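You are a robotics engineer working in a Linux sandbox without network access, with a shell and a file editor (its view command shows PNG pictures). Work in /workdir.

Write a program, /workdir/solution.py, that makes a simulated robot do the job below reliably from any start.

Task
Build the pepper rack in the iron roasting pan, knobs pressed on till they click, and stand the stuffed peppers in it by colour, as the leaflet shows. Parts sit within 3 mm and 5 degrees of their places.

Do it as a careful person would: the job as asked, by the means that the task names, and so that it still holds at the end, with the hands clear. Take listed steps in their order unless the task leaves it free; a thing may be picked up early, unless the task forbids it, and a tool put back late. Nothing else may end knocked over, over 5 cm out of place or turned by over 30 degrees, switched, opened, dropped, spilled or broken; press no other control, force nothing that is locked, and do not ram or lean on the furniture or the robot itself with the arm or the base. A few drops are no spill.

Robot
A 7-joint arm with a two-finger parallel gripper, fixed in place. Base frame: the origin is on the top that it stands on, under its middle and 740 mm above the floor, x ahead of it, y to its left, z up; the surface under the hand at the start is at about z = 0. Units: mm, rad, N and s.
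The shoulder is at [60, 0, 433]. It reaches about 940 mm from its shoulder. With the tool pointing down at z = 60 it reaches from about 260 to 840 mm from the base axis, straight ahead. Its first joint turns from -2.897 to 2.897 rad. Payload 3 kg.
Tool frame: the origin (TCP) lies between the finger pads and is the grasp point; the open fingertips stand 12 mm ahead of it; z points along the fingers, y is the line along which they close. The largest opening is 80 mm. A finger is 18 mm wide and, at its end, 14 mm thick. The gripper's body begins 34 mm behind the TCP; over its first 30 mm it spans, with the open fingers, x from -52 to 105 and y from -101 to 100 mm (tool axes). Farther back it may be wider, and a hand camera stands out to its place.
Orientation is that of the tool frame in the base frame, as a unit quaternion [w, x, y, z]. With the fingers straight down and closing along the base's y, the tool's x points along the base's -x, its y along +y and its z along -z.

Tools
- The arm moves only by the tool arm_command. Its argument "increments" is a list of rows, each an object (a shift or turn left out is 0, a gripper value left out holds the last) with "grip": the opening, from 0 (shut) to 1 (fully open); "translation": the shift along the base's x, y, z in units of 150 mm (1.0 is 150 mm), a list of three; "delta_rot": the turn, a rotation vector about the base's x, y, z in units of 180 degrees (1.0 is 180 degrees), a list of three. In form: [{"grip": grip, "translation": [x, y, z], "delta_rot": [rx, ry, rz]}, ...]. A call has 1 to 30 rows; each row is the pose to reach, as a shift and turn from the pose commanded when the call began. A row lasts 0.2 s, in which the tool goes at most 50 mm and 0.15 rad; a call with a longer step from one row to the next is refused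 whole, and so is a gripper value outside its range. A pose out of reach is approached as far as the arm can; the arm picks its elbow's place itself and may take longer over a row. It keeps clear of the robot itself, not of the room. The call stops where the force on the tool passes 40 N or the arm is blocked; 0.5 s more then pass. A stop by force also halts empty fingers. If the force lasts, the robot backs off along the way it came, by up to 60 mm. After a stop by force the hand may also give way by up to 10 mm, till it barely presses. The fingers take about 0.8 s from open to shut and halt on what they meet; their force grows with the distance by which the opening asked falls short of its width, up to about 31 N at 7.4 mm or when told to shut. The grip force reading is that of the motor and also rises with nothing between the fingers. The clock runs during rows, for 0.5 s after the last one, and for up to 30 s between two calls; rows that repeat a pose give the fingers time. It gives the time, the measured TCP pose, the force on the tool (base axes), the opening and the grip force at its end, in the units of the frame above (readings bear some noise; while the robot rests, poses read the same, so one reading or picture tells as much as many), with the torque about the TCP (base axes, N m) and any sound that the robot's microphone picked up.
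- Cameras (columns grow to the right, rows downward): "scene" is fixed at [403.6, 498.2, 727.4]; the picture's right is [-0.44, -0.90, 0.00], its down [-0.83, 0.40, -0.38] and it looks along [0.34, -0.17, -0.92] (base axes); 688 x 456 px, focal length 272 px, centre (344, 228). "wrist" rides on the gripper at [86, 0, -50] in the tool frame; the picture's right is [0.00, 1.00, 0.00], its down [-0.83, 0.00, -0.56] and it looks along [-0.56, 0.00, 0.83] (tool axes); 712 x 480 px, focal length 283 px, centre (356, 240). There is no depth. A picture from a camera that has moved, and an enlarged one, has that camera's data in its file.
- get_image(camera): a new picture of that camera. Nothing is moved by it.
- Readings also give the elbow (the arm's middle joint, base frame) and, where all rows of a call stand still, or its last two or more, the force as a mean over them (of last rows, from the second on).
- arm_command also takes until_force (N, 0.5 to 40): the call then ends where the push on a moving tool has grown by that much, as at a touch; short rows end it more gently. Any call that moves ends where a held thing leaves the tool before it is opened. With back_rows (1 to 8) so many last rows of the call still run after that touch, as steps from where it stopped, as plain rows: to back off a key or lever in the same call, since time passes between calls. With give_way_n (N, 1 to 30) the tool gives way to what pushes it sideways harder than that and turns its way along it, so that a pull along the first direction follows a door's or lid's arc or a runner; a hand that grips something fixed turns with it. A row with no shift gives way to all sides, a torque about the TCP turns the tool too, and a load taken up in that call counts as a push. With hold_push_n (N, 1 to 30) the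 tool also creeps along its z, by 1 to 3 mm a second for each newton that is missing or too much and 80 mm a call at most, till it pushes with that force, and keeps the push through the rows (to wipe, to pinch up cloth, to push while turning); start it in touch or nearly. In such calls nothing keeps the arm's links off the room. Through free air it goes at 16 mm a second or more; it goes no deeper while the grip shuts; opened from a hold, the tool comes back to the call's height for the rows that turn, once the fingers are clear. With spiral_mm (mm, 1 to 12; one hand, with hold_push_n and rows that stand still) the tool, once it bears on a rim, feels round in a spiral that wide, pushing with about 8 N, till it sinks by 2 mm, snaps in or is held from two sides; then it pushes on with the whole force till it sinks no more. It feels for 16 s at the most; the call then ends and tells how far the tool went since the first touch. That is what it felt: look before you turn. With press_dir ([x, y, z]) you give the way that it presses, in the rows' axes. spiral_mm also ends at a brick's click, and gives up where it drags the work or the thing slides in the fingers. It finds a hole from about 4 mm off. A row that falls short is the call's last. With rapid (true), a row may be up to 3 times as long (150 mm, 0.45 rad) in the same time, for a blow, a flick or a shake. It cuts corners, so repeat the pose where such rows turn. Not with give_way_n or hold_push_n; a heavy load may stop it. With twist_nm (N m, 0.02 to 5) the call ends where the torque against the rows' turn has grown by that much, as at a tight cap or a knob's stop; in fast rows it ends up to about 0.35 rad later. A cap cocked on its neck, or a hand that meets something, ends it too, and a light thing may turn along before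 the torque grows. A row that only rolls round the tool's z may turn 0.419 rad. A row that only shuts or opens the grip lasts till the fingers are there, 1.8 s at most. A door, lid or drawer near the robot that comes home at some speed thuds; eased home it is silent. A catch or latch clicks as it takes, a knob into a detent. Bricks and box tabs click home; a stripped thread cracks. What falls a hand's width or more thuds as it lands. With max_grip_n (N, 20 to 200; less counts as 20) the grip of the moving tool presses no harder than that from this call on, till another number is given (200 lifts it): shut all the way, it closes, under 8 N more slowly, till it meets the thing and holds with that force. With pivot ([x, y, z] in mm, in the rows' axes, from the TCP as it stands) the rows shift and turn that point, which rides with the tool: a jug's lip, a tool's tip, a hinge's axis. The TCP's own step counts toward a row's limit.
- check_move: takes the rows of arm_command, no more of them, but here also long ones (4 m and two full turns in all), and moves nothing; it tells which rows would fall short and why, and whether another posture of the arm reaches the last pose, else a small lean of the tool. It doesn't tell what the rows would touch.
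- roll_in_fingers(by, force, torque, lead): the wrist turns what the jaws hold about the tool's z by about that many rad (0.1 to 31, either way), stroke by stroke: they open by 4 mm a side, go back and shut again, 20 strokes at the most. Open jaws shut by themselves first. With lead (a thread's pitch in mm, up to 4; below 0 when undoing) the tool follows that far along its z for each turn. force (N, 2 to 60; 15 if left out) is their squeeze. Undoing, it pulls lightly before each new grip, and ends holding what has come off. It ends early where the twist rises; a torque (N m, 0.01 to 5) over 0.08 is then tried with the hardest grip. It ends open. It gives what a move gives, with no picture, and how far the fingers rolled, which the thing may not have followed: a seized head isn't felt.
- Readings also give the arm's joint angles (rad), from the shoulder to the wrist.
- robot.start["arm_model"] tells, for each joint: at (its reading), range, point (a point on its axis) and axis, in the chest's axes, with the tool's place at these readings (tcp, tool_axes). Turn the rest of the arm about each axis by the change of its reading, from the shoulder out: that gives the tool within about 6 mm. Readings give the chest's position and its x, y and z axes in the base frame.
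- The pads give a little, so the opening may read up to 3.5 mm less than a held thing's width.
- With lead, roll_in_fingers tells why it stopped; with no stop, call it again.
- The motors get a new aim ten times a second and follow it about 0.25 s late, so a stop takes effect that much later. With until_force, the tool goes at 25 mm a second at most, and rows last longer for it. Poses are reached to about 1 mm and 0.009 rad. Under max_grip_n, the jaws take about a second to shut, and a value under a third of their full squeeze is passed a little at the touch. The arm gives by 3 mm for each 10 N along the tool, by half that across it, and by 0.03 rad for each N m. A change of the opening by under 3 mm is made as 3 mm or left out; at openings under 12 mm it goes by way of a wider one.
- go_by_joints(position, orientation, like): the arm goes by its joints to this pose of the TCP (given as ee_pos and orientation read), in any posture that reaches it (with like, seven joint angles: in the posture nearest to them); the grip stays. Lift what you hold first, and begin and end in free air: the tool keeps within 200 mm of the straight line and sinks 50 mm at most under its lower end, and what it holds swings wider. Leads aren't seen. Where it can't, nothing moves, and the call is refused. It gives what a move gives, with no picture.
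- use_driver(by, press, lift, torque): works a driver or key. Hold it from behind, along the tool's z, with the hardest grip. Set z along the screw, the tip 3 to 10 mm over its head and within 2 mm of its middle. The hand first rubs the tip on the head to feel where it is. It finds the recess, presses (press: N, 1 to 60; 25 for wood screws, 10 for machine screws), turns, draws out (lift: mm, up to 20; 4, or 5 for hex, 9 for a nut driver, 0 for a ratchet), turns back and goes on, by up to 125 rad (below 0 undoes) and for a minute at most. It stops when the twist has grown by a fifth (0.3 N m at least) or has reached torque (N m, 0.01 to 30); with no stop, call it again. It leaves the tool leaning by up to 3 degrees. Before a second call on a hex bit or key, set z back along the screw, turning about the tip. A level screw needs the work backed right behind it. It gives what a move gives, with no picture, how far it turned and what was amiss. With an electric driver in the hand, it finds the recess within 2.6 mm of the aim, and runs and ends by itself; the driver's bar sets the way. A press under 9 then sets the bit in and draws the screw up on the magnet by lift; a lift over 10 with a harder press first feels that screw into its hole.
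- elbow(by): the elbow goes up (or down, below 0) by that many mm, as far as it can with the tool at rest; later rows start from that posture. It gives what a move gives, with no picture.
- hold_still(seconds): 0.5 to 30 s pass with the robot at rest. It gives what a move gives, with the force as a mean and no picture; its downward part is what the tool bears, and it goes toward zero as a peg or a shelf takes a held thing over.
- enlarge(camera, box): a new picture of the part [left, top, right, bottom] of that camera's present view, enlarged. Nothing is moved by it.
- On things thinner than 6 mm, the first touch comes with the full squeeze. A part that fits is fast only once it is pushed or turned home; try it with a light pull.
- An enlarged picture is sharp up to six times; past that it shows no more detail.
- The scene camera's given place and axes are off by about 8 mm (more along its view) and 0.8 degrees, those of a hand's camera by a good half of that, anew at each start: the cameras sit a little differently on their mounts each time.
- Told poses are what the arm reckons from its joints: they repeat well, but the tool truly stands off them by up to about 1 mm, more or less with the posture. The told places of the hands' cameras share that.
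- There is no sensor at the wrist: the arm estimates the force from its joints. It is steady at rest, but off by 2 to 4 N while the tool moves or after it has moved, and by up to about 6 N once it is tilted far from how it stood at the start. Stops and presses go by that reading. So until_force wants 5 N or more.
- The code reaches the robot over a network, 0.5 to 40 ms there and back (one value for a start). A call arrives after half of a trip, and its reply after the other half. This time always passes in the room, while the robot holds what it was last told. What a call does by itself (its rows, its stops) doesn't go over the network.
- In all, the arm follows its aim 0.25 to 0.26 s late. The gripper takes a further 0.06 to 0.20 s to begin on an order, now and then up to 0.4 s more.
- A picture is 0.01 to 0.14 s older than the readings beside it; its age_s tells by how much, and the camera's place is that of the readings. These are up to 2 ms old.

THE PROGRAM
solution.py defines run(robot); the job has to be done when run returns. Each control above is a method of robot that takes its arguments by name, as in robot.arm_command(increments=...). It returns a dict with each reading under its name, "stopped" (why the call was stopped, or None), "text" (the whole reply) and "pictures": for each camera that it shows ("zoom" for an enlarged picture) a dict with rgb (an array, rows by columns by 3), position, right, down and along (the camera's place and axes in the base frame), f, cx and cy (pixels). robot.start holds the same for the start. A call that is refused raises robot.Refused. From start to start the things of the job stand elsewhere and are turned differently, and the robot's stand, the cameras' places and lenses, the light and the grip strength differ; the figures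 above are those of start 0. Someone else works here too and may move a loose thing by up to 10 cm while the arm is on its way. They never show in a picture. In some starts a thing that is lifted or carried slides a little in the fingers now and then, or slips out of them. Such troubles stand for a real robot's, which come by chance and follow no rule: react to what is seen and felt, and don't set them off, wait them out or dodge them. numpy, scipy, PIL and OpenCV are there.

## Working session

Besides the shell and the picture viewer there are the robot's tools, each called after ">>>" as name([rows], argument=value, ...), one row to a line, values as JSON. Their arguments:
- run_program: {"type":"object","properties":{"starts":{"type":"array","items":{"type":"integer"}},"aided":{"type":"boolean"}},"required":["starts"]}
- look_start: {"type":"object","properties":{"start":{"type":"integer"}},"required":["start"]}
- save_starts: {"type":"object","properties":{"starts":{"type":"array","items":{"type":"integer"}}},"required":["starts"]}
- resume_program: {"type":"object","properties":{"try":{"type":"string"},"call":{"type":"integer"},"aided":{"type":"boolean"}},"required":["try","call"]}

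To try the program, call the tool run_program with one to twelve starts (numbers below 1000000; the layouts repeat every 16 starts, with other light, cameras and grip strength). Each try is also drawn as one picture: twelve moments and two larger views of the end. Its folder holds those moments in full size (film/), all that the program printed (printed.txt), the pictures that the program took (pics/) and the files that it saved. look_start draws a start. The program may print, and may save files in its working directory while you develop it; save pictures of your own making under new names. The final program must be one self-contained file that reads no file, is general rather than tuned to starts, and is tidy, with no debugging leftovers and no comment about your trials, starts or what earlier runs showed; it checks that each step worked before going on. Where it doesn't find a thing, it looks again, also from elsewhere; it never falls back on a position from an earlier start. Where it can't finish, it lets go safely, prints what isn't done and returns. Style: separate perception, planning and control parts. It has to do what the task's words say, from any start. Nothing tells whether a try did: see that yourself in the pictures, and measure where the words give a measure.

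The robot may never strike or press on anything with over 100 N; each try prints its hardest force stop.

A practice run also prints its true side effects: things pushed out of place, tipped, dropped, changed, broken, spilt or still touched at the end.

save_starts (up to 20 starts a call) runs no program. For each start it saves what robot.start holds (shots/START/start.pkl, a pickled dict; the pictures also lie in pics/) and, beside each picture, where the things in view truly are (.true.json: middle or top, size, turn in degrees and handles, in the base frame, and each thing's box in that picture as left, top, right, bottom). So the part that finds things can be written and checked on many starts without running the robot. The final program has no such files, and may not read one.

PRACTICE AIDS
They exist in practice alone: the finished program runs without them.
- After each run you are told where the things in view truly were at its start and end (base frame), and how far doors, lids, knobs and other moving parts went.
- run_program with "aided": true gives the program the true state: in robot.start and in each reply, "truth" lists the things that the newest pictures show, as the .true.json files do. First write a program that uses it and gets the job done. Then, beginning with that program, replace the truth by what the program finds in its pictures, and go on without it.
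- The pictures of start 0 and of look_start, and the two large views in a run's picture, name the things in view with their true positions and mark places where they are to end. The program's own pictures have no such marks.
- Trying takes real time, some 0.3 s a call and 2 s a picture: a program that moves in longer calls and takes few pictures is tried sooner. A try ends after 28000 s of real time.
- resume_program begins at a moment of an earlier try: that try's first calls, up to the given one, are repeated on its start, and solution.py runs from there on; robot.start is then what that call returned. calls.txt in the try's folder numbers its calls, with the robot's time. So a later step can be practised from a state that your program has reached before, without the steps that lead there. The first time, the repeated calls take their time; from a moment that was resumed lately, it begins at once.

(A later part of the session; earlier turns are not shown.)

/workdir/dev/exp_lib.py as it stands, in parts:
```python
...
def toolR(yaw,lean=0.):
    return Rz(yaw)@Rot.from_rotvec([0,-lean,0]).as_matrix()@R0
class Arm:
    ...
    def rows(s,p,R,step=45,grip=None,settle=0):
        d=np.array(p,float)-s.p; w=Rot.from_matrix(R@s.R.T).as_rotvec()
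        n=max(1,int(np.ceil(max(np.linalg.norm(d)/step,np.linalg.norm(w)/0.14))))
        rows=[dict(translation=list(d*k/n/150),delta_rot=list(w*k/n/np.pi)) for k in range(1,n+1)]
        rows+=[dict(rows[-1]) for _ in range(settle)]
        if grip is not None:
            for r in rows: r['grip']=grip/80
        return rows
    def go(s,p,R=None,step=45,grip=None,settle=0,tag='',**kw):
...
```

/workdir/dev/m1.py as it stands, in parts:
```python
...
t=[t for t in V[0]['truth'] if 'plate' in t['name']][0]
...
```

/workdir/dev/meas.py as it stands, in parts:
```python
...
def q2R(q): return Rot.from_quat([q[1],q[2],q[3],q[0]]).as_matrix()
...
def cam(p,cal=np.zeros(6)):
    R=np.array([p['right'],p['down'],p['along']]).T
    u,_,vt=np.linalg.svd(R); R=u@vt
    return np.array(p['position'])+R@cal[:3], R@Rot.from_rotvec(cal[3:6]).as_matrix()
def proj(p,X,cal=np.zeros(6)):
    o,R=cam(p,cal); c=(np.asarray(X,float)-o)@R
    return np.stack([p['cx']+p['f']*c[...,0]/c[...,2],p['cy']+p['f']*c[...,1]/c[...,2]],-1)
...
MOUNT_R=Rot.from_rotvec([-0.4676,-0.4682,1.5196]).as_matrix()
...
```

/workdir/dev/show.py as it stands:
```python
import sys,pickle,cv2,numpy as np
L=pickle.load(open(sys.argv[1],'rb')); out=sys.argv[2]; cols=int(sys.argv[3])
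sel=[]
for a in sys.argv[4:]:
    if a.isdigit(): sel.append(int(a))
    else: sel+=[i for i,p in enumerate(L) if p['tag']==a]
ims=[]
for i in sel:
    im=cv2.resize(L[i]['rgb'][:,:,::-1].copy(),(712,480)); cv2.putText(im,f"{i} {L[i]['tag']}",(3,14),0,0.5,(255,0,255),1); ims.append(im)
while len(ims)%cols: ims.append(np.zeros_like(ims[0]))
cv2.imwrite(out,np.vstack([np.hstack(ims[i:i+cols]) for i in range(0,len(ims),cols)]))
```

>>> run_program(starts=[4], aided=true)

```text
start 4: the program ran to its end; ended at 110 s after 99 calls; force stops 0; side effects: none; picture: runs/006_start4/film.png
truly, at the start (base frame, mm): iron roasting pan middle [531.0, 133.0, 10.0], turned -140.0 degrees; rack leg middle [361.0, 28.0, 38.0], turned -135.0 degrees; rack leg middle [312.0, -22.0, 38.0], turned -135.0 degrees; holed plate middle [393.0, -153.0, 29.0], turned -135.0 degrees; stuffed pepper middle [763.0, 438.0, 40.0], turned -135.0 degrees; stuffed pepper middle [763.0, 358.0, 40.0], turned -135.0 degrees; stuffed pepper middle [684.0, 279.0, 40.0], turned -135.0 degrees; stuffed pepper middle [763.0, 279.0, 40.0], turned -135.0 degrees; stuffed pepper middle [723.0, 398.0, 40.0], turned -135.0 degrees; stuffed pepper middle [644.0, 319.0, 40.0], turned -135.0 degrees; stuffed pepper middle [842.0, 358.0, 40.0], turned -135.0 degrees; stuffed pepper middle [723.0, 319.0, 40.0], turned -135.0 degrees; stuffed pepper middle [684.0, 358.0, 40.0], turned -135.0 degrees; stuffed pepper middle [803.0, 398.0, 40.0], turned -135.0 degrees; stuffed pepper middle [723.0, 240.0, 40.0], turned -135.0 degrees; wooden knob middle [304.0, -76.0, 24.0], turned 85.0 degrees
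truly, at the end (base frame, mm): iron roasting pan middle [532.0, 133.0, 10.0], turned -140.0 degrees; rack leg middle [619.0, 207.0, 35.0], turned -140.0 degrees; rack leg middle [444.0, 60.0, 35.0], turned -140.0 degrees; holed plate middle [531.0, 133.0, 52.0], turned -140.0 degrees; stuffed pepper middle [763.0, 438.0, 40.0], turned -135.0 degrees; stuffed pepper middle [763.0, 358.0, 40.0], turned -135.0 degrees; stuffed pepper middle [684.0, 279.0, 40.0], turned -135.0 degrees; stuffed pepper middle [763.0, 279.0, 40.0], turned -135.0 degrees; stuffed pepper middle [723.0, 398.0, 40.0], turned -135.0 degrees; stuffed pepper middle [644.0, 319.0, 40.0], turned -135.0 degrees; stuffed pepper middle [842.0, 358.0, 40.0], turned -135.0 degrees; stuffed pepper middle [723.0, 319.0, 40.0], turned -135.0 degrees; stuffed pepper middle [530.0, 133.0, 40.0], turned 175.0 degrees; stuffed pepper middle [803.0, 398.0, 40.0], turned -135.0 degrees; stuffed pepper middle [723.0, 240.0, 40.0], turned -135.0 degrees; wooden knob middle [444.0, 60.0, 64.0], turned 81.0 degrees
50.3 0.1 t 86.5 stop None wall 1.6
 want [683.7 358.  100. ] got [684.1, 358.5, 99.9] rot err [-0.004 -0.002 -0.002] F [-1.1, 0.3, 0.3] w 42.2 0.1 t 87.8 stop None wall 1.5
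 want [683.7 358.   68. ] got [684.3, 358.0, 68.0] rot err [-0.004 -0.002 -0.002] F [-0.4, -0.3, 3.1] w 42.2 0.1 t 89.6 stop None wall 1.6
grip want [683.7 358.   68. ] got [684.3, 358.0, 68.0] rot err [-0.004 -0.002 -0.002] F [-0.4, -0.3, 3.2] w 26.0 17.0 t 91.1 stop None wall 2.2
     {'mean force': [-0.39, -0.32, 3.18], 'moment': [0.13, -0.14, 0.13], 'joint angles': [1.206, 1.489, -1.077, 1.265, 1.319, 1.129, 0.021], "joints allow a turn about the tool's z of": [1.92, -3.665]}
 want [683.7 358.  170. ] got [684.2, 358.6, 169.7] rot err [-0.004 -0.002 -0.002] F [0.0, 2.2, -0.7] w 26.0 16.7 t 93.6 stop None wall 3.9
     {'mean force': [-0.02, 2.07, -0.5], 'moment': [-0.01, -0.13, -0.08], 'joint angles': [1.271, 1.326, -1.162, 1.374, 1.229, 1.232, 0.01], "joints allow a turn about the tool's z of": [2.094, -4.538]}
 want [350 200 300] got [350.4, 200.9, 299.9] rot err [ 0.0013 -0.0059 -0.0007] F [1.6, 1.7, 0.2] w 26.0 16.4 t 96.9 stop None wall 5.5
 want [531.2 132.5 170. ] got [531.7, 133.1, 170.8] rot err [-0.0001  0.0045 -0.0032] F [-0.3, 2.8, 0.8] w 26.0 16.3 t 101.2 stop None wall 5.6
 want [531.2 132.5 120. ] got [531.9, 132.7, 119.1] rot err [ 0.0016  0.0081 -0.0032] F [0.8, 0.3, 1.9] w 26.0 16.6 t 103.7 stop None wall 3.7
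insert want [531.2 132.5  64. ] got [531.8, 132.4, 67.6] rot err [-0.0011  0.0071 -0.0032] F [0.9, -0.4, 0.9] w 26.0 17.0 t 107.2 stop stopped in row 15: the force on the tool changed by as much as was asked; the commanded pose now lies on the row's line, as far along as the tool got wall 4.4
     {'moment': [0.08, 0.08, 0.23], 'joint angles': [0.841, 0.726, -0.431, 2.253, 0.939, 0.356, 0.476], "joints allow a turn about the tool's z of": [1.745, -5.585], 'stopped in row 15': "the force on the tool changed by as much as was asked; the commanded pose now lies on the row's line, as far along as the tool got"}
grip want [531.8 132.4  67.6] got [531.8, 132.4, 67.5] rot err [0. 0. 0.] F [1.1, -0.1, 0.2] w 40.0 0.0 t 108.4 stop None wall 1.4
     {'mean force': [1.09, -0.17, 0.42], 'moment': [0.13, 0.08, 0.24], 'joint angles': [0.841, 0.726, -0.431, 2.253, 0.939, 0.356, 0.476], "joints allow a turn about the tool's z of": [1.745, -5.585]}
 want [531.2 132.5 200. ] got [530.9, 133.1, 200.1] rot err [0. 0. 0.] F [-2.7, 1.0, -0.7] w 40.0 0.1 t 110.3 stop None wall 1.5
```

```bash
cd /workdir; cut -c1-330 runs/006_start4/printed.txt | sed 's/rot err \[[^]]*\]//; s/.joint angles.: \[[^]]*\],//; s/"joints allow[^]]*\]//; s/wall.*//'
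```

```text
hover want [361.   27.4 100. ] got [360.5, 27.3, 100.0]  F [0.8, -0.9, 0.6] w 30.4 0.0 t 2.4 stop None 
down want [361.   27.4  40. ] got [360.7, 27.9, 39.8]  F [0.2, 0.0, 1.0] w 30.4 0.0 t 4.0 stop None 
grip want [361.   27.4  40. ] got [360.6, 27.8, 39.8]  F [0.0, -0.1, 1.1] w 7.8 31.6 t 5.3 stop None 
     {'mean force': [0.12, -0.06, 1.15], 'moment': [0.0, 0.02, 0.05],  }
lift want [361.   27.4 110. ] got [361.2, 27.3, 110.2]  F [-0.1, 1.3, -1.7] w 7.8 31.1 t 7.4 stop None 
     {'mean force': [-0.14, 1.06, -1.53], 'moment': [0.11, -0.09, -0.05],  }
 want [618.5 205.8 110. ] got [618.2, 206.0, 109.8]  F [-1.4, -0.3, 0.5] w 7.8 30.9 t 9.8 stop None 
 want [618.5 205.8  62. ] got [618.3, 205.5, 61.5]  F [-0.3, 0.1, -0.5] w 7.8 30.8 t 11.3 stop None 
insert want [618.5 205.8  30. ] got [619.0, 205.8, 39.0]  F [0.1, 0.6, 2.1] w 7.8 31.1 t 14.0 stop stopped in row 11: the force on the tool changed by as much as was asked; the commanded pose now lies on the row's line, as far along as the tool got 
     {'moment': [0.07, -0.24, 0.07],  , 'stopped in row 11': "the force on the tool changed by as much as was asked; the commanded pose now lies on the row's line, as far along as the tool got"}
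grip want [619.  205.8  39. ] got [619.1, 205.8, 38.6]  F [0.3, 0.0, 2.5] w 23.8 0.0 t 15.4 stop None 
     {'mean force': [0.1, 0.09, 2.53], 'moment': [0.29, -0.22, 0.13],  }
 want [618.5 205.8 130. ] got [617.8, 206.3, 129.3]  F [-1.1, 0.8, 0.6] w 23.8 0.0 t 17.1 stop None 
hover want [311.7 -22.2 100. ] got [311.3, -22.2, 99.2]  F [1.2, 1.4, 2.0] w 29.8 0.1 t 20.0 stop None 
down want [311.7 -22.2  40. ] got [311.2, -22.4, 39.6]  F [1.4, 0.9, 0.5] w 29.8 0.0 t 21.6 stop None 
grip want [311.7 -22.2  40. ] got [311.3, -22.3, 39.6]  F [1.4, 0.6, 2.7] w 7.8 31.9 t 22.9 stop None 
     {'mean force': [1.45, 0.79, 0.82], 'moment': [0.21, 0.08, 0.04],  }
lift want [311.7 -22.2 110. ] got [310.7, -21.7, 109.0]  F [0.2, 2.3, -1.4] w 7.8 31.4 t 25.1 stop None 
     {'mean force': [-0.13, 2.09, -1.38], 'moment': [-0.16, -0.04, -0.08],  }
 want [443.9  59.2 110. ] got [443.2, 58.9, 109.1]  F [0.7, 0.6, -1.9] w 7.8 30.4 t 27.0 stop None 
 want [443.9  59.2  62. ] got [443.0, 59.3, 61.1]  F [-0.1, -0.3, 2.1] w 7.8 30.7 t 28.5 stop None 
insert want [443.9  59.2  30. ] got [444.0, 59.4, 36.7]  F [-0.6, 1.6, 1.5] w 7.8 31.1 t 31.3 stop stopped in row 11: the force on the tool changed by as much as was asked; the commanded pose now lies on the row's line, as far along as the tool got 
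     {'moment': [0.05, -0.16, -0.07],  , 'stopped in row 11': "the force on the tool changed by as much as was asked; the commanded pose now lies on the row's line, as far along as the tool got"}
grip want [444.   59.4  36.7] got [444.0, 59.4, 36.7]  F [-0.5, 0.8, 0.5] w 23.8 0.2 t 32.4 stop None 
     {'mean force': [-0.59, 0.96, 0.65], 'moment': [0.05, -0.17, -0.08],  }
 want [443.9  59.2 130. ] got [443.3, 59.1, 129.8]  F [0.9, 0.3, -0.3] w 23.8 0.1 t 34.1 stop None 
 want [ 392.5 -153.3  130. ] got [391.9, -153.9, 129.7]  F [0.1, 1.2, 1.6] w 80.0 0.0 t 35.9 stop None 
hover want [ 392.5 -153.3   55. ] got [392.4, -153.1, 54.7]  F [0.2, 0.3, 2.6] w 80.0 0.2 t 37.6 stop None 
down want [ 392.5 -153.3   25. ] got [392.3, -153.2, 25.0]  F [-0.4, 0.4, 2.5] w 80.0 0.1 t 40.2 stop None 
     {'mean force': [-0.38, 0.38, 2.47], 'moment': [-0.03, -0.08, 0.11],  }
grip want [ 392.5 -153.3   25. ] got [391.8, -154.2, 25.1]  F [-1.5, -4.5, 5.7] w 68.6 31.1 t 41.8 stop None 
     {'mean force': [-0.19, 0.82, 2.49], 'moment': [1.14, -0.57, -0.12],  }
lift want [ 392.5 -153.3  130. ] got [392.5, -153.3, 129.4]  F [-0.6, 0.0, -2.3] w 68.5 31.4 t 44.7 stop None 
     {'mean force': [-0.53, -0.04, -2.22], 'moment': [0.14, -0.22, -0.1],  }
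 want [531.2 132.5 130. ] got [531.4, 132.4, 130.2]  F [0.4, 0.3, -1.2] w 68.5 31.7 t 47.9 stop None 
 want [531.2 132.5  75. ] got [530.8, 131.9, 74.9]  F [0.5, 0.3, -2.5] w 68.5 31.0 t 49.6 stop None 
insert want [531.2 132.5  42. ] got [531.0, 132.4, 48.0]  F [0.0, 0.4, -1.5] w 68.5 30.6 t 52.5 stop stopped in row 12: the force on the tool changed by as much as was asked; the commanded pose now lies on the row's line, as far along as the tool got 
     {'moment': [0.02, -0.12, 0.17],  , 'stopped in row 12': "the force on the tool changed by as much as was asked; the commanded pose now lies on the row's line, as far along as the tool got"}
grip want [531.  132.4  48. ] got [531.0, 132.4, 48.0]  F [-0.8, -0.2, 0.6] w 80.0 0.0 t 53.7 stop None 
     {'mean force': [-0.72, -0.2, 0.17], 'moment': [0.15, -0.24, 0.07],  }
 want [531.2 132.5 150. ] got [531.1, 132.5, 149.2]  F [0.6, 0.9, 0.5] w 80.0 0.0 t 56.0 stop None 
     {'mean force': [0.43, 0.88, 0.72], 'moment': [0.0, -0.04, 0.06],  }
 want [303.9 -76.4 150. ] got [303.6, -76.5, 150.2]  F [1.8, 0.8, 0.3] w 80.0 0.0 t 58.1 stop None 
 want [303.9 -76.4  70. ] got [303.9, -76.5, 70.0]  F [-0.6, -0.4, -0.8] w 50.0 0.0 t 59.7 stop None 
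 want [303.9 -76.4  32. ] got [304.4, -76.3, 31.9]  F [0.1, 1.7, 2.0] w 50.0 0.1 t 61.5 stop None 
grip want [303.9 -76.4  32. ] got [304.1, -76.1, 32.1]  F [-0.3, 3.1, 2.8] w 26.3 30.5 t 62.8 stop None 
     {'mean force': [-0.41, 2.68, 1.99], 'moment': [-0.13, -0.1, 0.1],  }
 want [303.9 -76.4 130. ] got [303.7, -76.0, 129.6]  F [0.1, 0.1, -1.3] w 26.3 31.0 t 65.3 stop None 
     {'mean force': [0.07, 0.07, -1.36], 'moment': [0.14, -0.13, -0.07],  }
 want [350 200 300] got [349.9, 200.5, 300.4]  F [-0.2, -1.2, -1.0] w 26.3 31.3 t 70.4 stop None 
 want [443.9  59.2 130. ] got [443.6, 59.1, 129.4]  F [-0.2, 1.4, -0.2] w 26.3 31.2 t 74.0 stop None 
 want [443.9  59.2  95. ] got [443.8, 59.3, 94.8]  F [1.6, -0.5, 3.1] w 26.3 31.0 t 75.5 stop None 
insert want [443.9  59.2  62. ] got [444.2, 59.9, 74.3]  F [-0.1, -0.6, 1.6] w 26.3 31.2 t 79.0 stop stopped in row 15: the force on the tool changed by as much as was asked; the commanded pose now lies on the row's line, as far along as the tool got 
     {'moment': [0.28, -0.02, 0.13],  , 'stopped in row 15': "the force on the tool changed by as much as was asked; the commanded pose now lies on the row's line, as far along as the tool got"}
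press want [443.9  59.2  56. ] got [444.1, 59.5, 72.8]  F [0.7, 0.0, 1.9] w 26.3 30.5 t 81.5 stop stopped in row 10: the force on the tool changed by as much as was asked; the commanded pose now lies on the row's line, as far along as the tool got 
     {'moment': [0.2, -0.16, -0.06],  , 'heard': 'snap', 'stopped in row 10': "the force on the tool changed by as much as was asked; the commanded pose now lies on the row's line, as far along as the to
grip want [444.1  59.5  72.8] got [444.6, 59.8, 72.8]  F [0.3, -0.3, 0.8] w 50.3 0.1 t 82.6 stop None 
     {'mean force': [0.31, -0.41, 1.03], 'moment': [0.08, -0.1, 0.18],  }
 want [443.9  59.2 150. ] got [444.3, 60.0, 149.0]  F [1.9, 0.5, -0.7] w 50.3 0.0 t 84.2 stop None 
 want [683.7 358.  150. ] got [683.7, 358.4, 149.2]  F [0.1, 0.7, -0.2] w 50.3 0.1 t 86.5 stop None 
 want [683.7 358.  100. ] got [684.1, 358.5, 99.9]  F [-1.1, 0.3, 0.3] w 42.2 0.1 t 87.8 stop None 
 want [683.7 358.   68. ] got [684.3, 358.0, 68.0]  F [-0.4, -0.3, 3.1] w 42.2 0.1 t 89.6 stop None 
grip want [683.7 358.   68. ] got [684.3, 358.0, 68.0]  F [-0.4, -0.3, 3.2] w 26.0 17.0 t 91.1 stop None 
     {'mean force': [-0.39, -0.32, 3.18], 'moment': [0.13, -0.14, 0.13],  }
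 want [683.7 358.  170. ] got [684.2, 358.6, 169.7]  F [0.0, 2.2, -0.7] w 26.0 16.7 t 93.6 stop None 
     {'mean force': [-0.02, 2.07, -0.5], 'moment': [-0.01, -0.13, -0.08],  }
 want [350 200 300] got [350.4, 200.9, 299.9]  F [1.6, 1.7, 0.2] w 26.0 16.4 t 96.9 stop None 
 want [531.2 132.5 170. ] got [531.7, 133.1, 170.8]  F [-0.3, 2.8, 0.8] w 26.0 16.3 t 101.2 stop None 
 want [531.2 132.5 120. ] got [531.9, 132.7, 119.1]  F [0.8, 0.3, 1.9] w 26.0 16.6 t 103.7 stop None 
insert want [531.2 132.5  64. ] got [531.8, 132.4, 67.6]  F [0.9, -0.4, 0.9] w 26.0 17.0 t 107.2 stop stopped in row 15: the force on the tool changed by as much as was asked; the commanded pose now lies on the row's line, as far along as the tool got 
     {'moment': [0.08, 0.08, 0.23],  , 'stopped in row 15': "the force on the tool changed by as much as was asked; the commanded pose now lies on the row's line, as far along as the tool got"}
grip want [531.8 132.4  67.6] got [531.8, 132.4, 67.5]  F [1.1, -0.1, 0.2] w 40.0 0.0 t 108.4 stop None 
     {'mean force': [1.09, -0.17, 0.42], 'moment': [0.13, 0.08, 0.24],  }
 want [531.2 132.5 200. ] got [530.9, 133.1, 200.1]  F [-2.7, 1.0, -0.7] w 40.0 0.1 t 110.3 stop None 
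```

```bash
cd /workdir; L=runs/006_start4/log.pkl; python3 -c "
import pickle
print([(i,p['tag']) for i,p in enumerate(pickle.load(open('$L','rb')))])"; python3 dev/show.py $L m0.png 3 0 3 4 8 18 21 23 27 32; python3 dev/show.py $L m1.png 3 30 31 33 34 38 42 43 44 47; python3 - <<'E'
import cv2
for f in ('m0.png','m1.png'):
    cv2.imwrite(f,cv2.resize(cv2.imread(f),None,fx=.8,fy=.8,interpolation=cv2.INTER_AREA))
E
```

```text
[(0, 'leghover'), (1, 'legdown'), (2, 'leggrip'), (3, 'legheld'), (4, 'legover'), (5, 'legover'), (6, 'legin'), (7, 'legin'), (8, 'legdone'), (9, 'leghover'), (10, 'legdown'), (11, 'leggrip'), (12, 'legheld'), (13, 'legover'), (14, 'legover'), (15, 'legin'), (16, 'legin'), (17, 'legdone'), (18, 'platehover'), (19, 'plategrip'), (20, 'plateheld'), (21, 'plateheld'), (22, 'plateover'), (23, 'plateover'), (24, 'platein'), (25, 'platein'), (26, 'platedone'), (27, 'knobhover'), (28, 'knobgrip'), (29, 'knobheld'), (30, 'knobheld'), (31, 'hand'), (32, 'knobover'), (33, 'knobin'), (34, 'knobin'), (35, 'knobin'), (36, 'knobdone'), (37, 'pephover'), (38, 'pepgrip'), (39, 'pepheld'), (40, 'pepheld'), (41, 'pepheld'), (42, 'pepover'), (43, 'pepin'), (44, 'pepdone'), (45, 'done')]Traceback (most recent call last):
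  File "/workdir/dev/show.py", line 9, in <module>
    im=cv2.resize(L[i]['rgb'][:,:,::-1].copy(),(712,480)); cv2.putText(im,f"{i} {L[i]['tag']}",(3,14),0,0.5,(255,0,255),1); ims.append(im)
                  ~^^^
IndexError: list index out of range
```

View /workdir/m0.png

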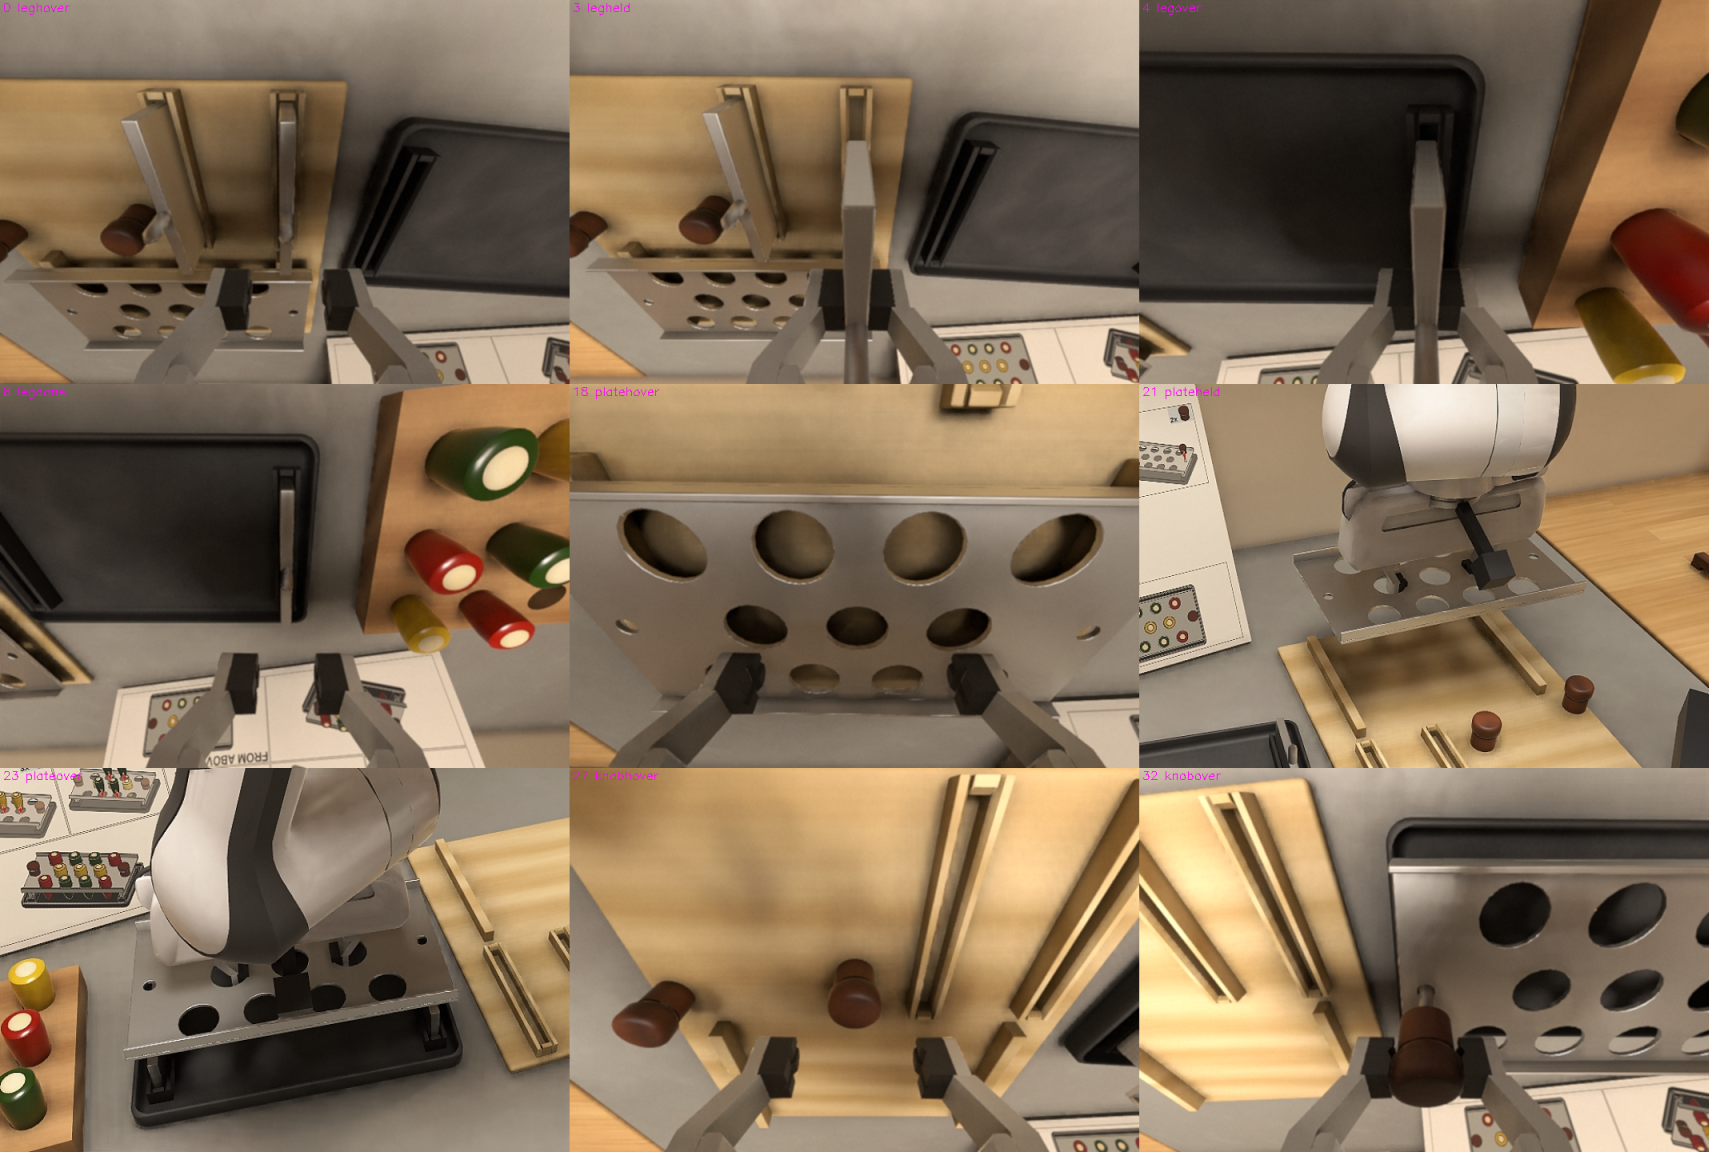

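View /workdir/m1.png

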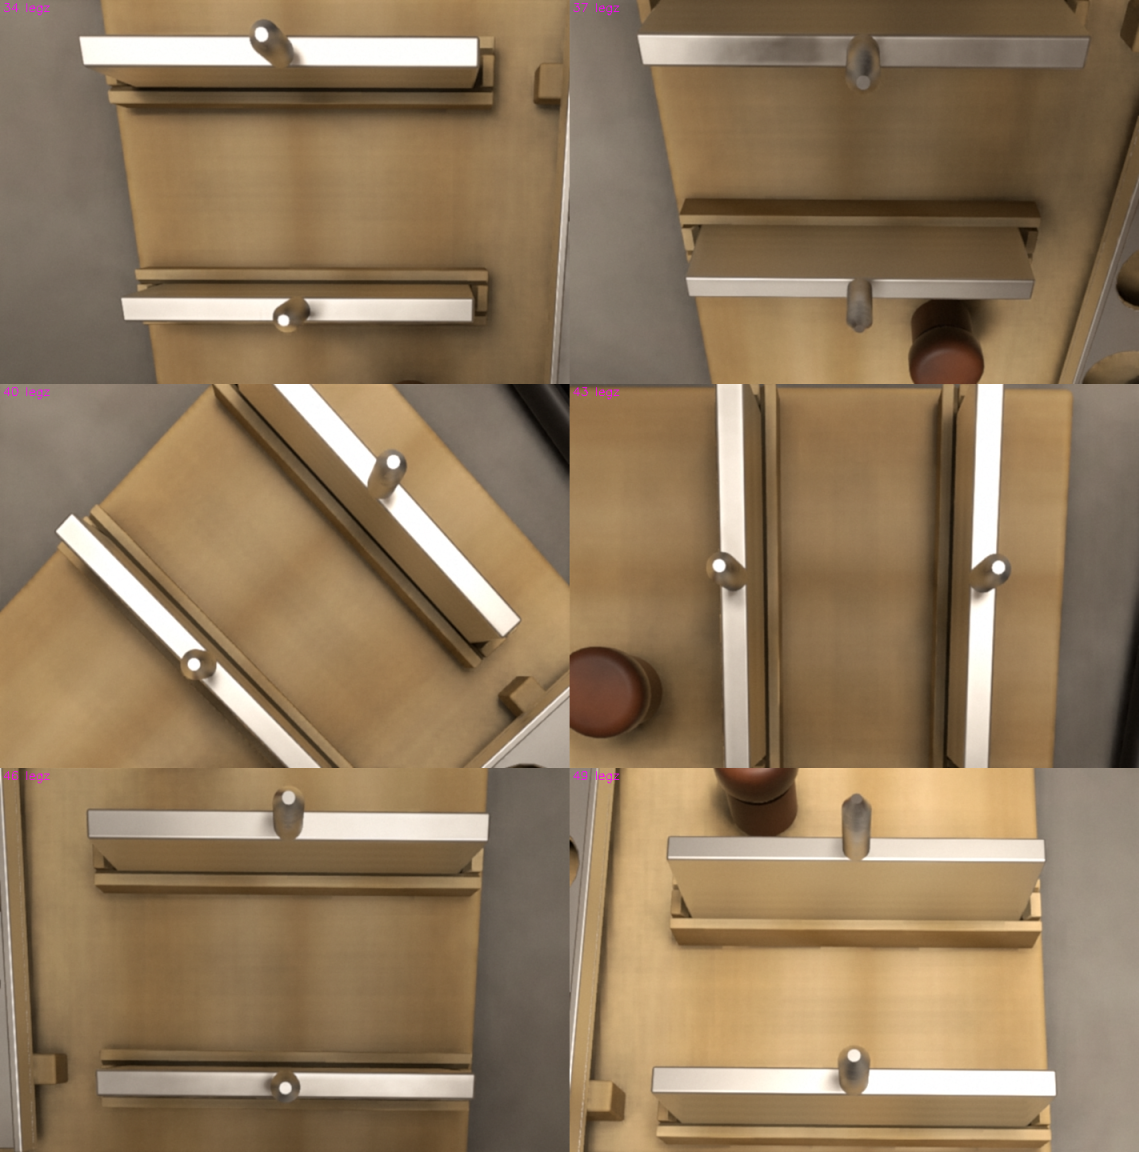

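```bash
cd /workdir; L=runs/006_start4/log.pkl; python3 dev/show.py $L m1.png 3 20 22 29 30 31 37 40 42 45; python3 - <<'E'
import cv2
for f in ('m1.png',):
    cv2.imwrite(f,cv2.resize(cv2.imread(f),None,fx=.8,fy=.8,interpolation=cv2.INTER_AREA))
E
```

```text
(no output)
```

View /workdir/m1.png

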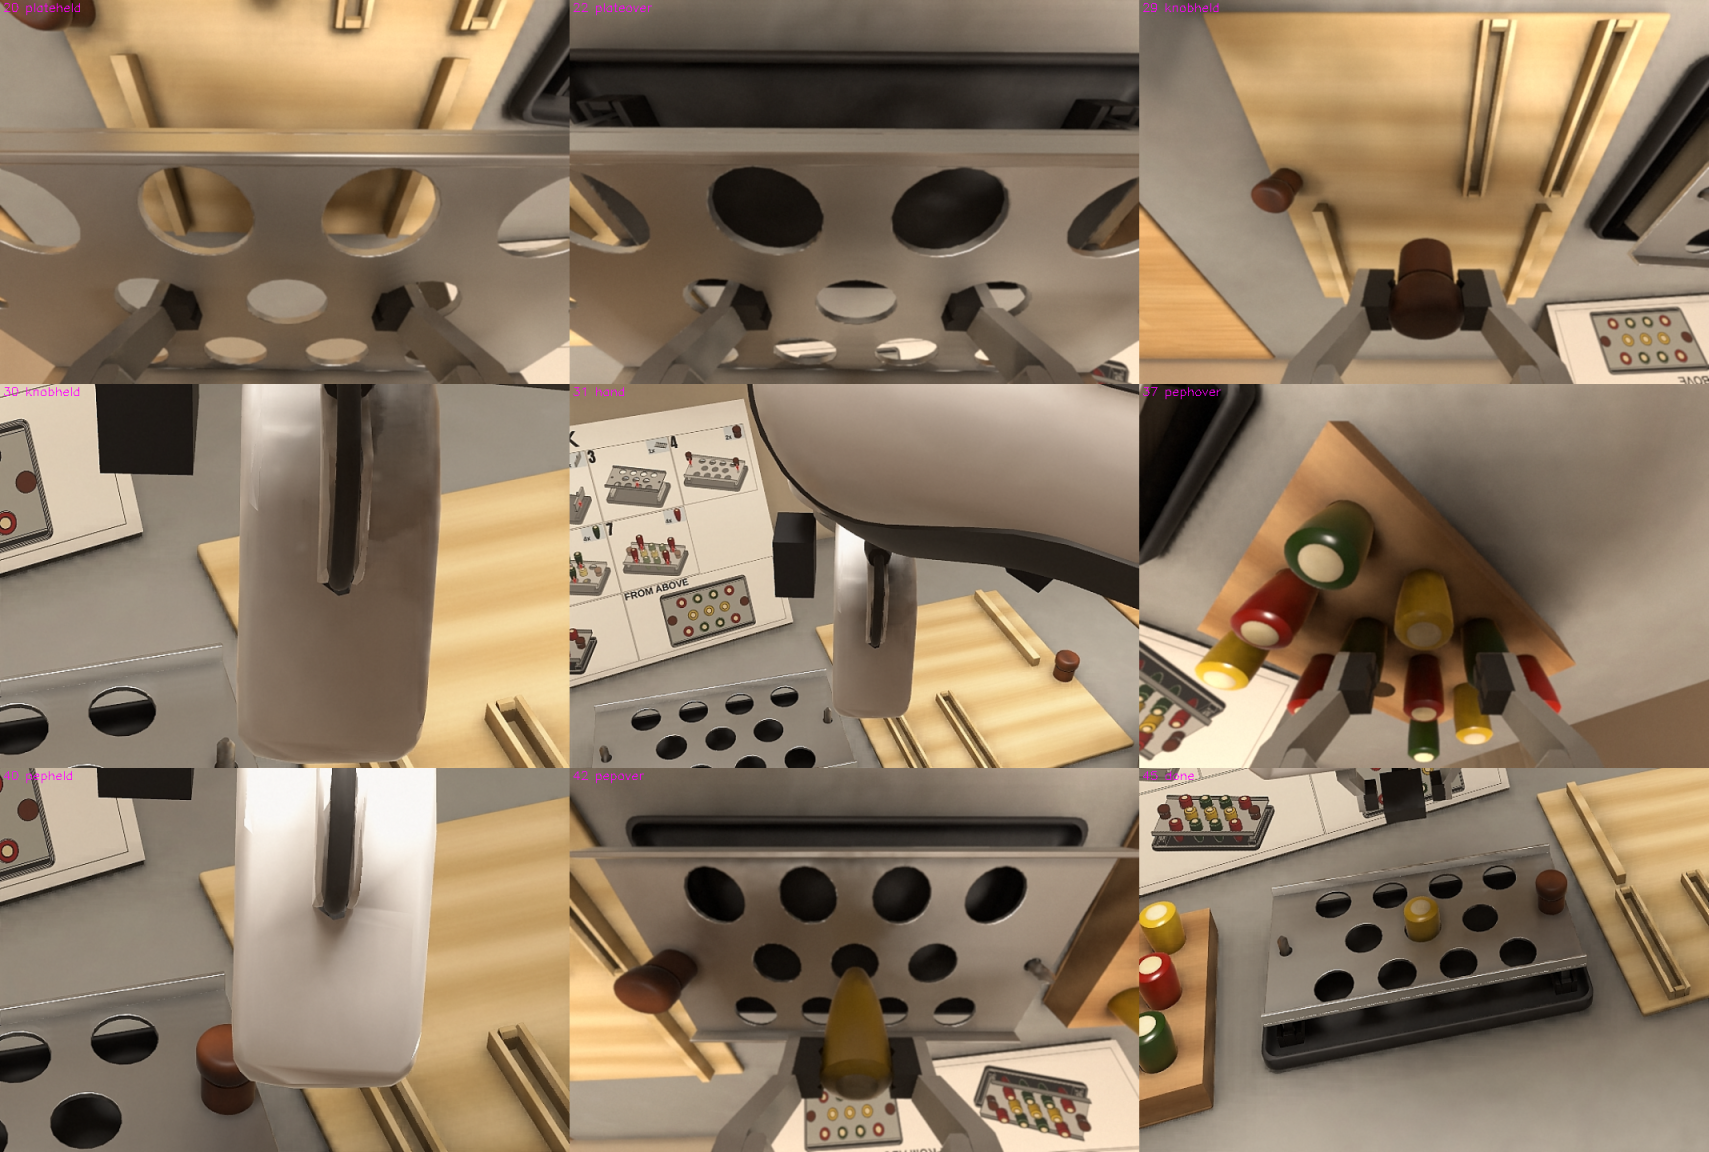

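```bash
cd /workdir; cat > dev/m5.py <<'E'
import sys,json; sys.path.insert(0,'dev')
from meas import *
np.set_printoptions(suppress=True,linewidth=200,precision=2)
L=pickle.load(open('runs/006_start4/log.pkl','rb')); cal=np.load('runs/005_start4/log.pkl.cal.npy')
for i in (8,17,26,36,44,45):
    print(L[i]['tag'],[(t['name'][-4:],t['centre'],t['yaw'],t['tilt'],t['size']) for t in L[i]['truth'] if t['centre'][0]<640])
def side(p,c,ax,z0,z1,res=0.15,hw=22):
    # resample the picture on the vertical plane through c that faces the camera
    o,_=cam(p,cal); d=np.r_[c[:2]-o[:2],0]; d/=np.linalg.norm(d); e=np.cross(d,[0,0,1])
    X,Z=np.meshgrid(np.arange(-hw,hw,res),np.arange(z1,z0,-res)); P=np.r_[c[:2],0]+X[...,None]*e+Z[...,None]*np.array([0,0,1])
    uv=proj(p,P,cal).astype(np.float32)-.5; im=cv2.remap(p['rgb'],uv[...,0],uv[...,1],cv2.INTER_CUBIC)
    im=(255*(im/255.)**0.6).astype(np.uint8)
    for x in range(-20,21,5): im[::4,int((x+hw)/res)]=(0,0,255)
    for z in range(0,int(z1-z0),10): im[int(z/res),::4]=(0,0,255)
    return im
ims=[]
for i in (39,41,42):
    p=L[i]; c=np.array(p['ee_pos'])-[.27,.6,0]; ims.append(side(p,c,None,c[2]-68+5-20,c[2]-68+5+80))
for i in (29,32):
    p=L[i]; c=np.array(p['ee_pos'])-[.27,.6,0]; ims.append(side(p,c,None,c[2]-32+8-20,c[2]-32+8+80))
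cv2.imwrite('m0.png',np.hstack(ims)[:,:,::-1])
E
python3 dev/m5.py
sed 's/^V=\[p for p in L if p\[.tag.\].startswith(.plate.)\]/&\nfor p in V: p["position"]=np.array(p["ee_pos"])+cam(p)[1]@MOUNT_R.T@[86.2,0,-50.3]/' dev/m1.py | sed 's/^np.save.*//' > dev/m1b.py; python3 dev/m1b.py runs/005_start4/log.pkl 0.01 | tail -13
```

```text
legdone [(' pan', [532.0, 133.0, 10.0], -140.0, 0, [270.0, 160.0, 20.0]), (' leg', [619.0, 206.0, 35.0], -140.0, 0, [8.0, 110.0, 60.0]), (' leg', [312.0, -22.0, 38.0], -135.0, 0, [8.0, 110.0, 60.0]), ('late', [393.0, -153.0, 29.0], -135.0, 0, [256.0, 136.0, 13.0]), ('knob', [304.0, -76.0, 24.0], 85.0, 0, [28.0, 28.0, 32.0])]
legdone [(' pan', [532.0, 133.0, 10.0], -140.0, 0, [270.0, 160.0, 20.0]), (' leg', [619.0, 206.0, 35.0], -140.0, 0, [8.0, 110.0, 60.0]), (' leg', [444.0, 60.0, 35.0], -140.0, 0, [8.0, 110.0, 60.0]), ('late', [393.0, -153.0, 29.0], -135.0, 0, [256.0, 136.0, 13.0]), ('knob', [304.0, -76.0, 24.0], 85.0, 0, [28.0, 28.0, 32.0])]
platedone [(' pan', [532.0, 133.0, 10.0], -140.0, 0, [270.0, 160.0, 20.0]), (' leg', [619.0, 207.0, 35.0], -140.0, 0, [8.0, 110.0, 60.0]), (' leg', [444.0, 60.0, 35.0], -140.0, 0, [8.0, 110.0, 60.0]), ('late', [531.0, 133.0, 52.0], -140.0, 0, [256.0, 136.0, 13.0]), ('knob', [304.0, -76.0, 24.0], 85.0, 0, [28.0, 28.0, 32.0])]
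knobdone [(' pan', [532.0, 133.0, 10.0], -140.0, 0, [270.0, 160.0, 20.0]), (' leg', [619.0, 207.0, 35.0], -140.0, 0, [8.0, 110.0, 60.0]), (' leg', [444.0, 60.0, 35.0], -140.0, 0, [8.0, 110.0, 60.0]), ('late', [531.0, 133.0, 52.0], -140.0, 0, [256.0, 136.0, 13.0]), ('knob', [444.0, 60.0, 64.0], 81.0, 0, [28.0, 28.0, 32.0])]
pepdone [(' pan', [532.0, 133.0, 10.0], -140.0, 0, [270.0, 160.0, 20.0]), (' leg', [619.0, 207.0, 35.0], -140.0, 0, [8.0, 110.0, 60.0]), (' leg', [444.0, 60.0, 35.0], -140.0, 0, [8.0, 110.0, 60.0]), ('late', [531.0, 133.0, 52.0], -140.0, 0, [256.0, 136.0, 13.0]), ('pper', [530.0, 133.0, 40.0], 175.0, 0, [29.0, 27.0, 70.0]), ('knob', [444.0, 60.0, 64.0], 81.0, 0, [28.0, 28.0, 32.0])]
done [(' pan', [532.0, 133.0, 10.0], -140.0, 0, [270.0, 160.0, 20.0]), (' leg', [619.0, 207.0, 35.0], -140.0, 0, [8.0, 110.0, 60.0]), (' leg', [444.0, 60.0, 35.0], -140.0, 0, [8.0, 110.0, 60.0]), ('late', [531.0, 133.0, 52.0], -140.0, 0, [256.0, 136.0, 13.0]), ('pper', [530.0, 133.0, 40.0], 175.0, 0, [29.0, 27.0, 70.0]), ('knob', [444.0, 60.0, 64.0], 81.0, 0, [28.0, 28.0, 32.0])]
[  -0.3809   -0.7759    3.7339   -0.0026    0.0014   -0.0145  392.508  -153.2672   -2.3463   23.6095   50.       43.9895   15.5869  114.1181    4.9035    0.0373    0.0031   -0.    ] -134.43572043143692 0.28381640175842693
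plate 520 0.33 [0.076 0.085 0.377]
platez 480 0.198 [0.031 0.101 0.038]
plate 511 0.242 [-0.113  0.058  0.176]
platez 443 0.347 [-0.114  0.097 -0.121]
plate 520 0.279 [ 0.028 -0.199  0.187]
platez 520 0.476 [ 0.037 -0.138 -0.148]
plate 520 0.313 [-0.017  0.006  0.352]
platez 520 0.261 [-0.037 -0.051  0.03 ]
plate 459 0.224 [-0.004  0.063  0.147]
platez 376 0.467 [ 0.003  0.059 -0.158]
plate 495 0.319 [0.077 0.011 0.305]
platez 480 0.214 [ 0.083  0.037 -0.024]
```

View /workdir/m0.png

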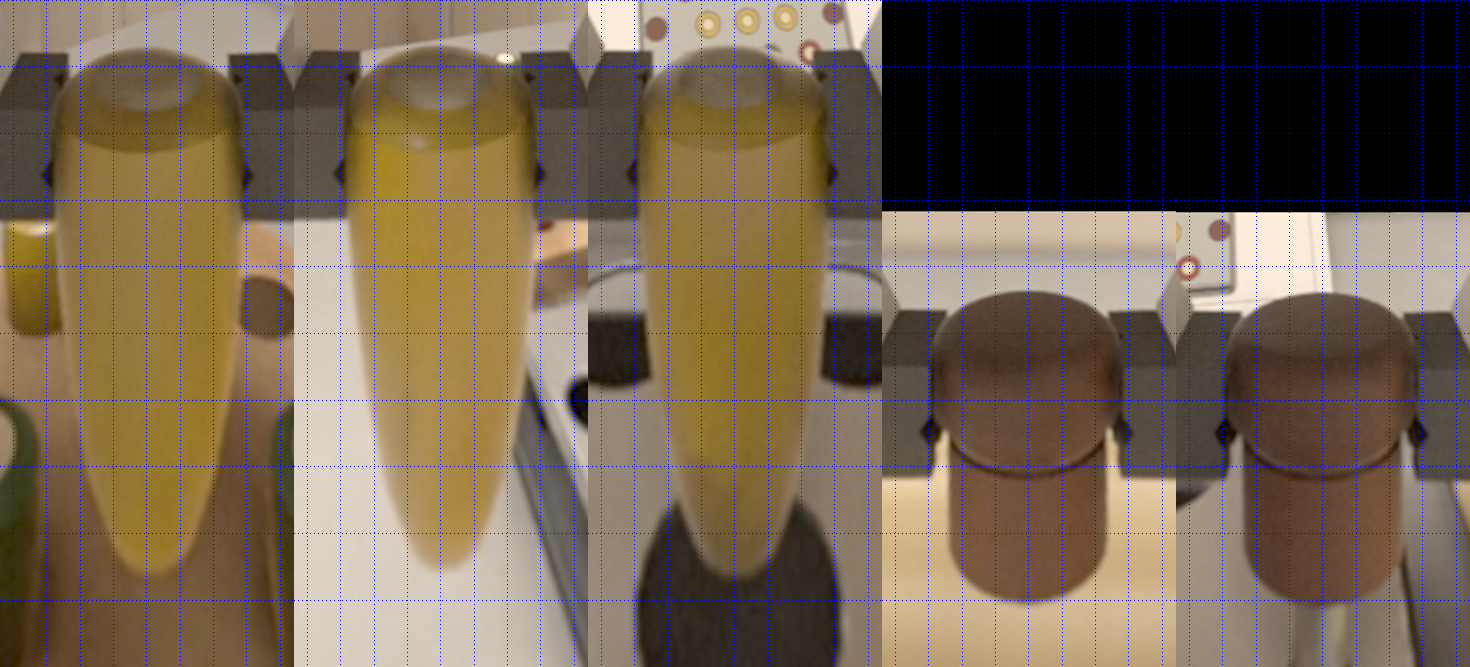

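```bash
cd /workdir; cat > dev/m6.py <<'E'
import sys,json; sys.path.insert(0,'dev')
from meas import *
import itertools
L=pickle.load(open('runs/005_start4/log.pkl','rb')); L2=pickle.load(open('runs/006_start4/log.pkl','rb'))
# register the scene camera on the plate holes of the held plate (picture 21) by hand-picked finger tips instead
def box(im,p,lo,hi,col,off,Rl=np.eye(3),c=np.zeros(3)):
    R=q2R(p['orientation']); C=np.array(list(itertools.product(*zip(lo,hi))))@Rl.T+c
    uv=proj(p,C@R.T+p['ee_pos'],off)*2
    for i,j in itertools.combinations(range(8),2):
        if bin(i^j).count('1')==1: cv2.line(im,tuple(uv[i].astype(int)),tuple(uv[j].astype(int)),col,1,cv2.LINE_AA)
pts=[(L[2],(0,40,12),(312,326*456/480+0*1)),]
ims=[]
off=np.array(eval(sys.argv[1]),float)
for p in (L[0],L[1],L[2],L2[31]):
    im=cv2.resize((255*(p['rgb']/255.)**.6).astype(np.uint8),None,fx=2,fy=2,interpolation=cv2.INTER_CUBIC); w=p['width']/2
    box(im,p,(-9,w,-8),(9,w+14,12),(0,255,0),off); box(im,p,(-9,-w-14,-8),(9,-w,12),(0,255,0),off)
    box(im,p,(-21,-101,-100),(21,100,-36),(255,0,0),off); box(im,p,(-52,-20,-95),(-27,20,-52),(0,255,255),off)
    box(im,p,(-15,-15,-26),(15,15,2),(255,0,255),off,MOUNT_R,np.array([86,0,-50]))
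    ims.append(im[100:720,380:1080])
cv2.imwrite('m0.png',np.vstack([np.hstack(ims[:2]),np.hstack(ims[2:])])[:,:,::-1])
E
python3 dev/m6.py "[0,0,0,0,0,0]"
cat dev/exp_lib.py > solution.py; cat >> solution.py <<'E'
def run(robot):
    a=Arm(robot); d=np.radians; t0=time.time(); print('wall start',t0%10000)
    def txt(r): print('    ',{k:v for k,v in r.items() if k not in('text','truth','pictures','chest position','chest axes','wrist_force','gripper_width','finger_force','moment','mean force')})
    def R2q(R): q=Rot.from_matrix(R).as_quat(); return [q[3],q[0],q[1],q[2]]
    def gj(p,R,like):
        try:
            r=robot.go_by_joints(position=[float(x) for x in p],orientation=R2q(R),like=like); a.last=r; a.p=np.array(p,float); a.R=R; print('gj',p,like); txt(r)
        except robot.Refused as e: print('refused',p,e)
    def chk(p,R):
        r=robot.check_move(increments=a.rows(p,R,step=45)); print('check',p,r['text'])
    gj([400,0,300],toolR(0),[0,0,0,2.5,0,0.6,0])
    txt(a.go([400,0,300]))
    gj([400,0,300],toolR(0),[0.8,0,-0.8,2.5,0,0.6,0])
    txt(robot.elbow(by=100))
    gj([400,0,300],toolR(d(180)),[0,0,0,2.5,0,0.6,-3.1])
    gj([400,0,300],toolR(0),[0,0,0,2.5,0,0.6,0])
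    for R_,z,lean in ((157,45,-30),(157,90,-30),(157,45,-20),(157,90,-20),(190,120,-20),(190,120,-10),(190,120,0),(235,80,0),(235,150,0),(235,150,-10)):
        r=robot.check_move(increments=[a.rows(p,R,step=4000)[-1] for p,R in (([400,0,z],toolR(0,d(lean))),([60+R_,0,z],toolR(0,d(lean))))]); print(R_,z,lean,r['text'])
    gj([500,0,300],toolR(d(180)),[0,0.2,0,2.3,0,0.7,-3.1])
    for R_,z,lean in ((860,68,-25),(860,68,-30),(860,68,-35),(860,68,-40),(843,68,-15),(843,68,-20),(843,68,-25),(828,68,-15),(789,68,0),(770,25,0),(770,25,-5)):
        r=robot.check_move(increments=[a.rows(p,R,step=4000)[-1] for p,R in (([700,0,z+80],toolR(np.pi,d(lean))),([60+R_,0,z+60],toolR(np.pi,d(lean))),([60+R_,0,z],toolR(np.pi,d(lean))))]); print(R_,z,lean,r['text'])
    print('wall end',time.time()%10000)
E
```

```text
(no output)
```

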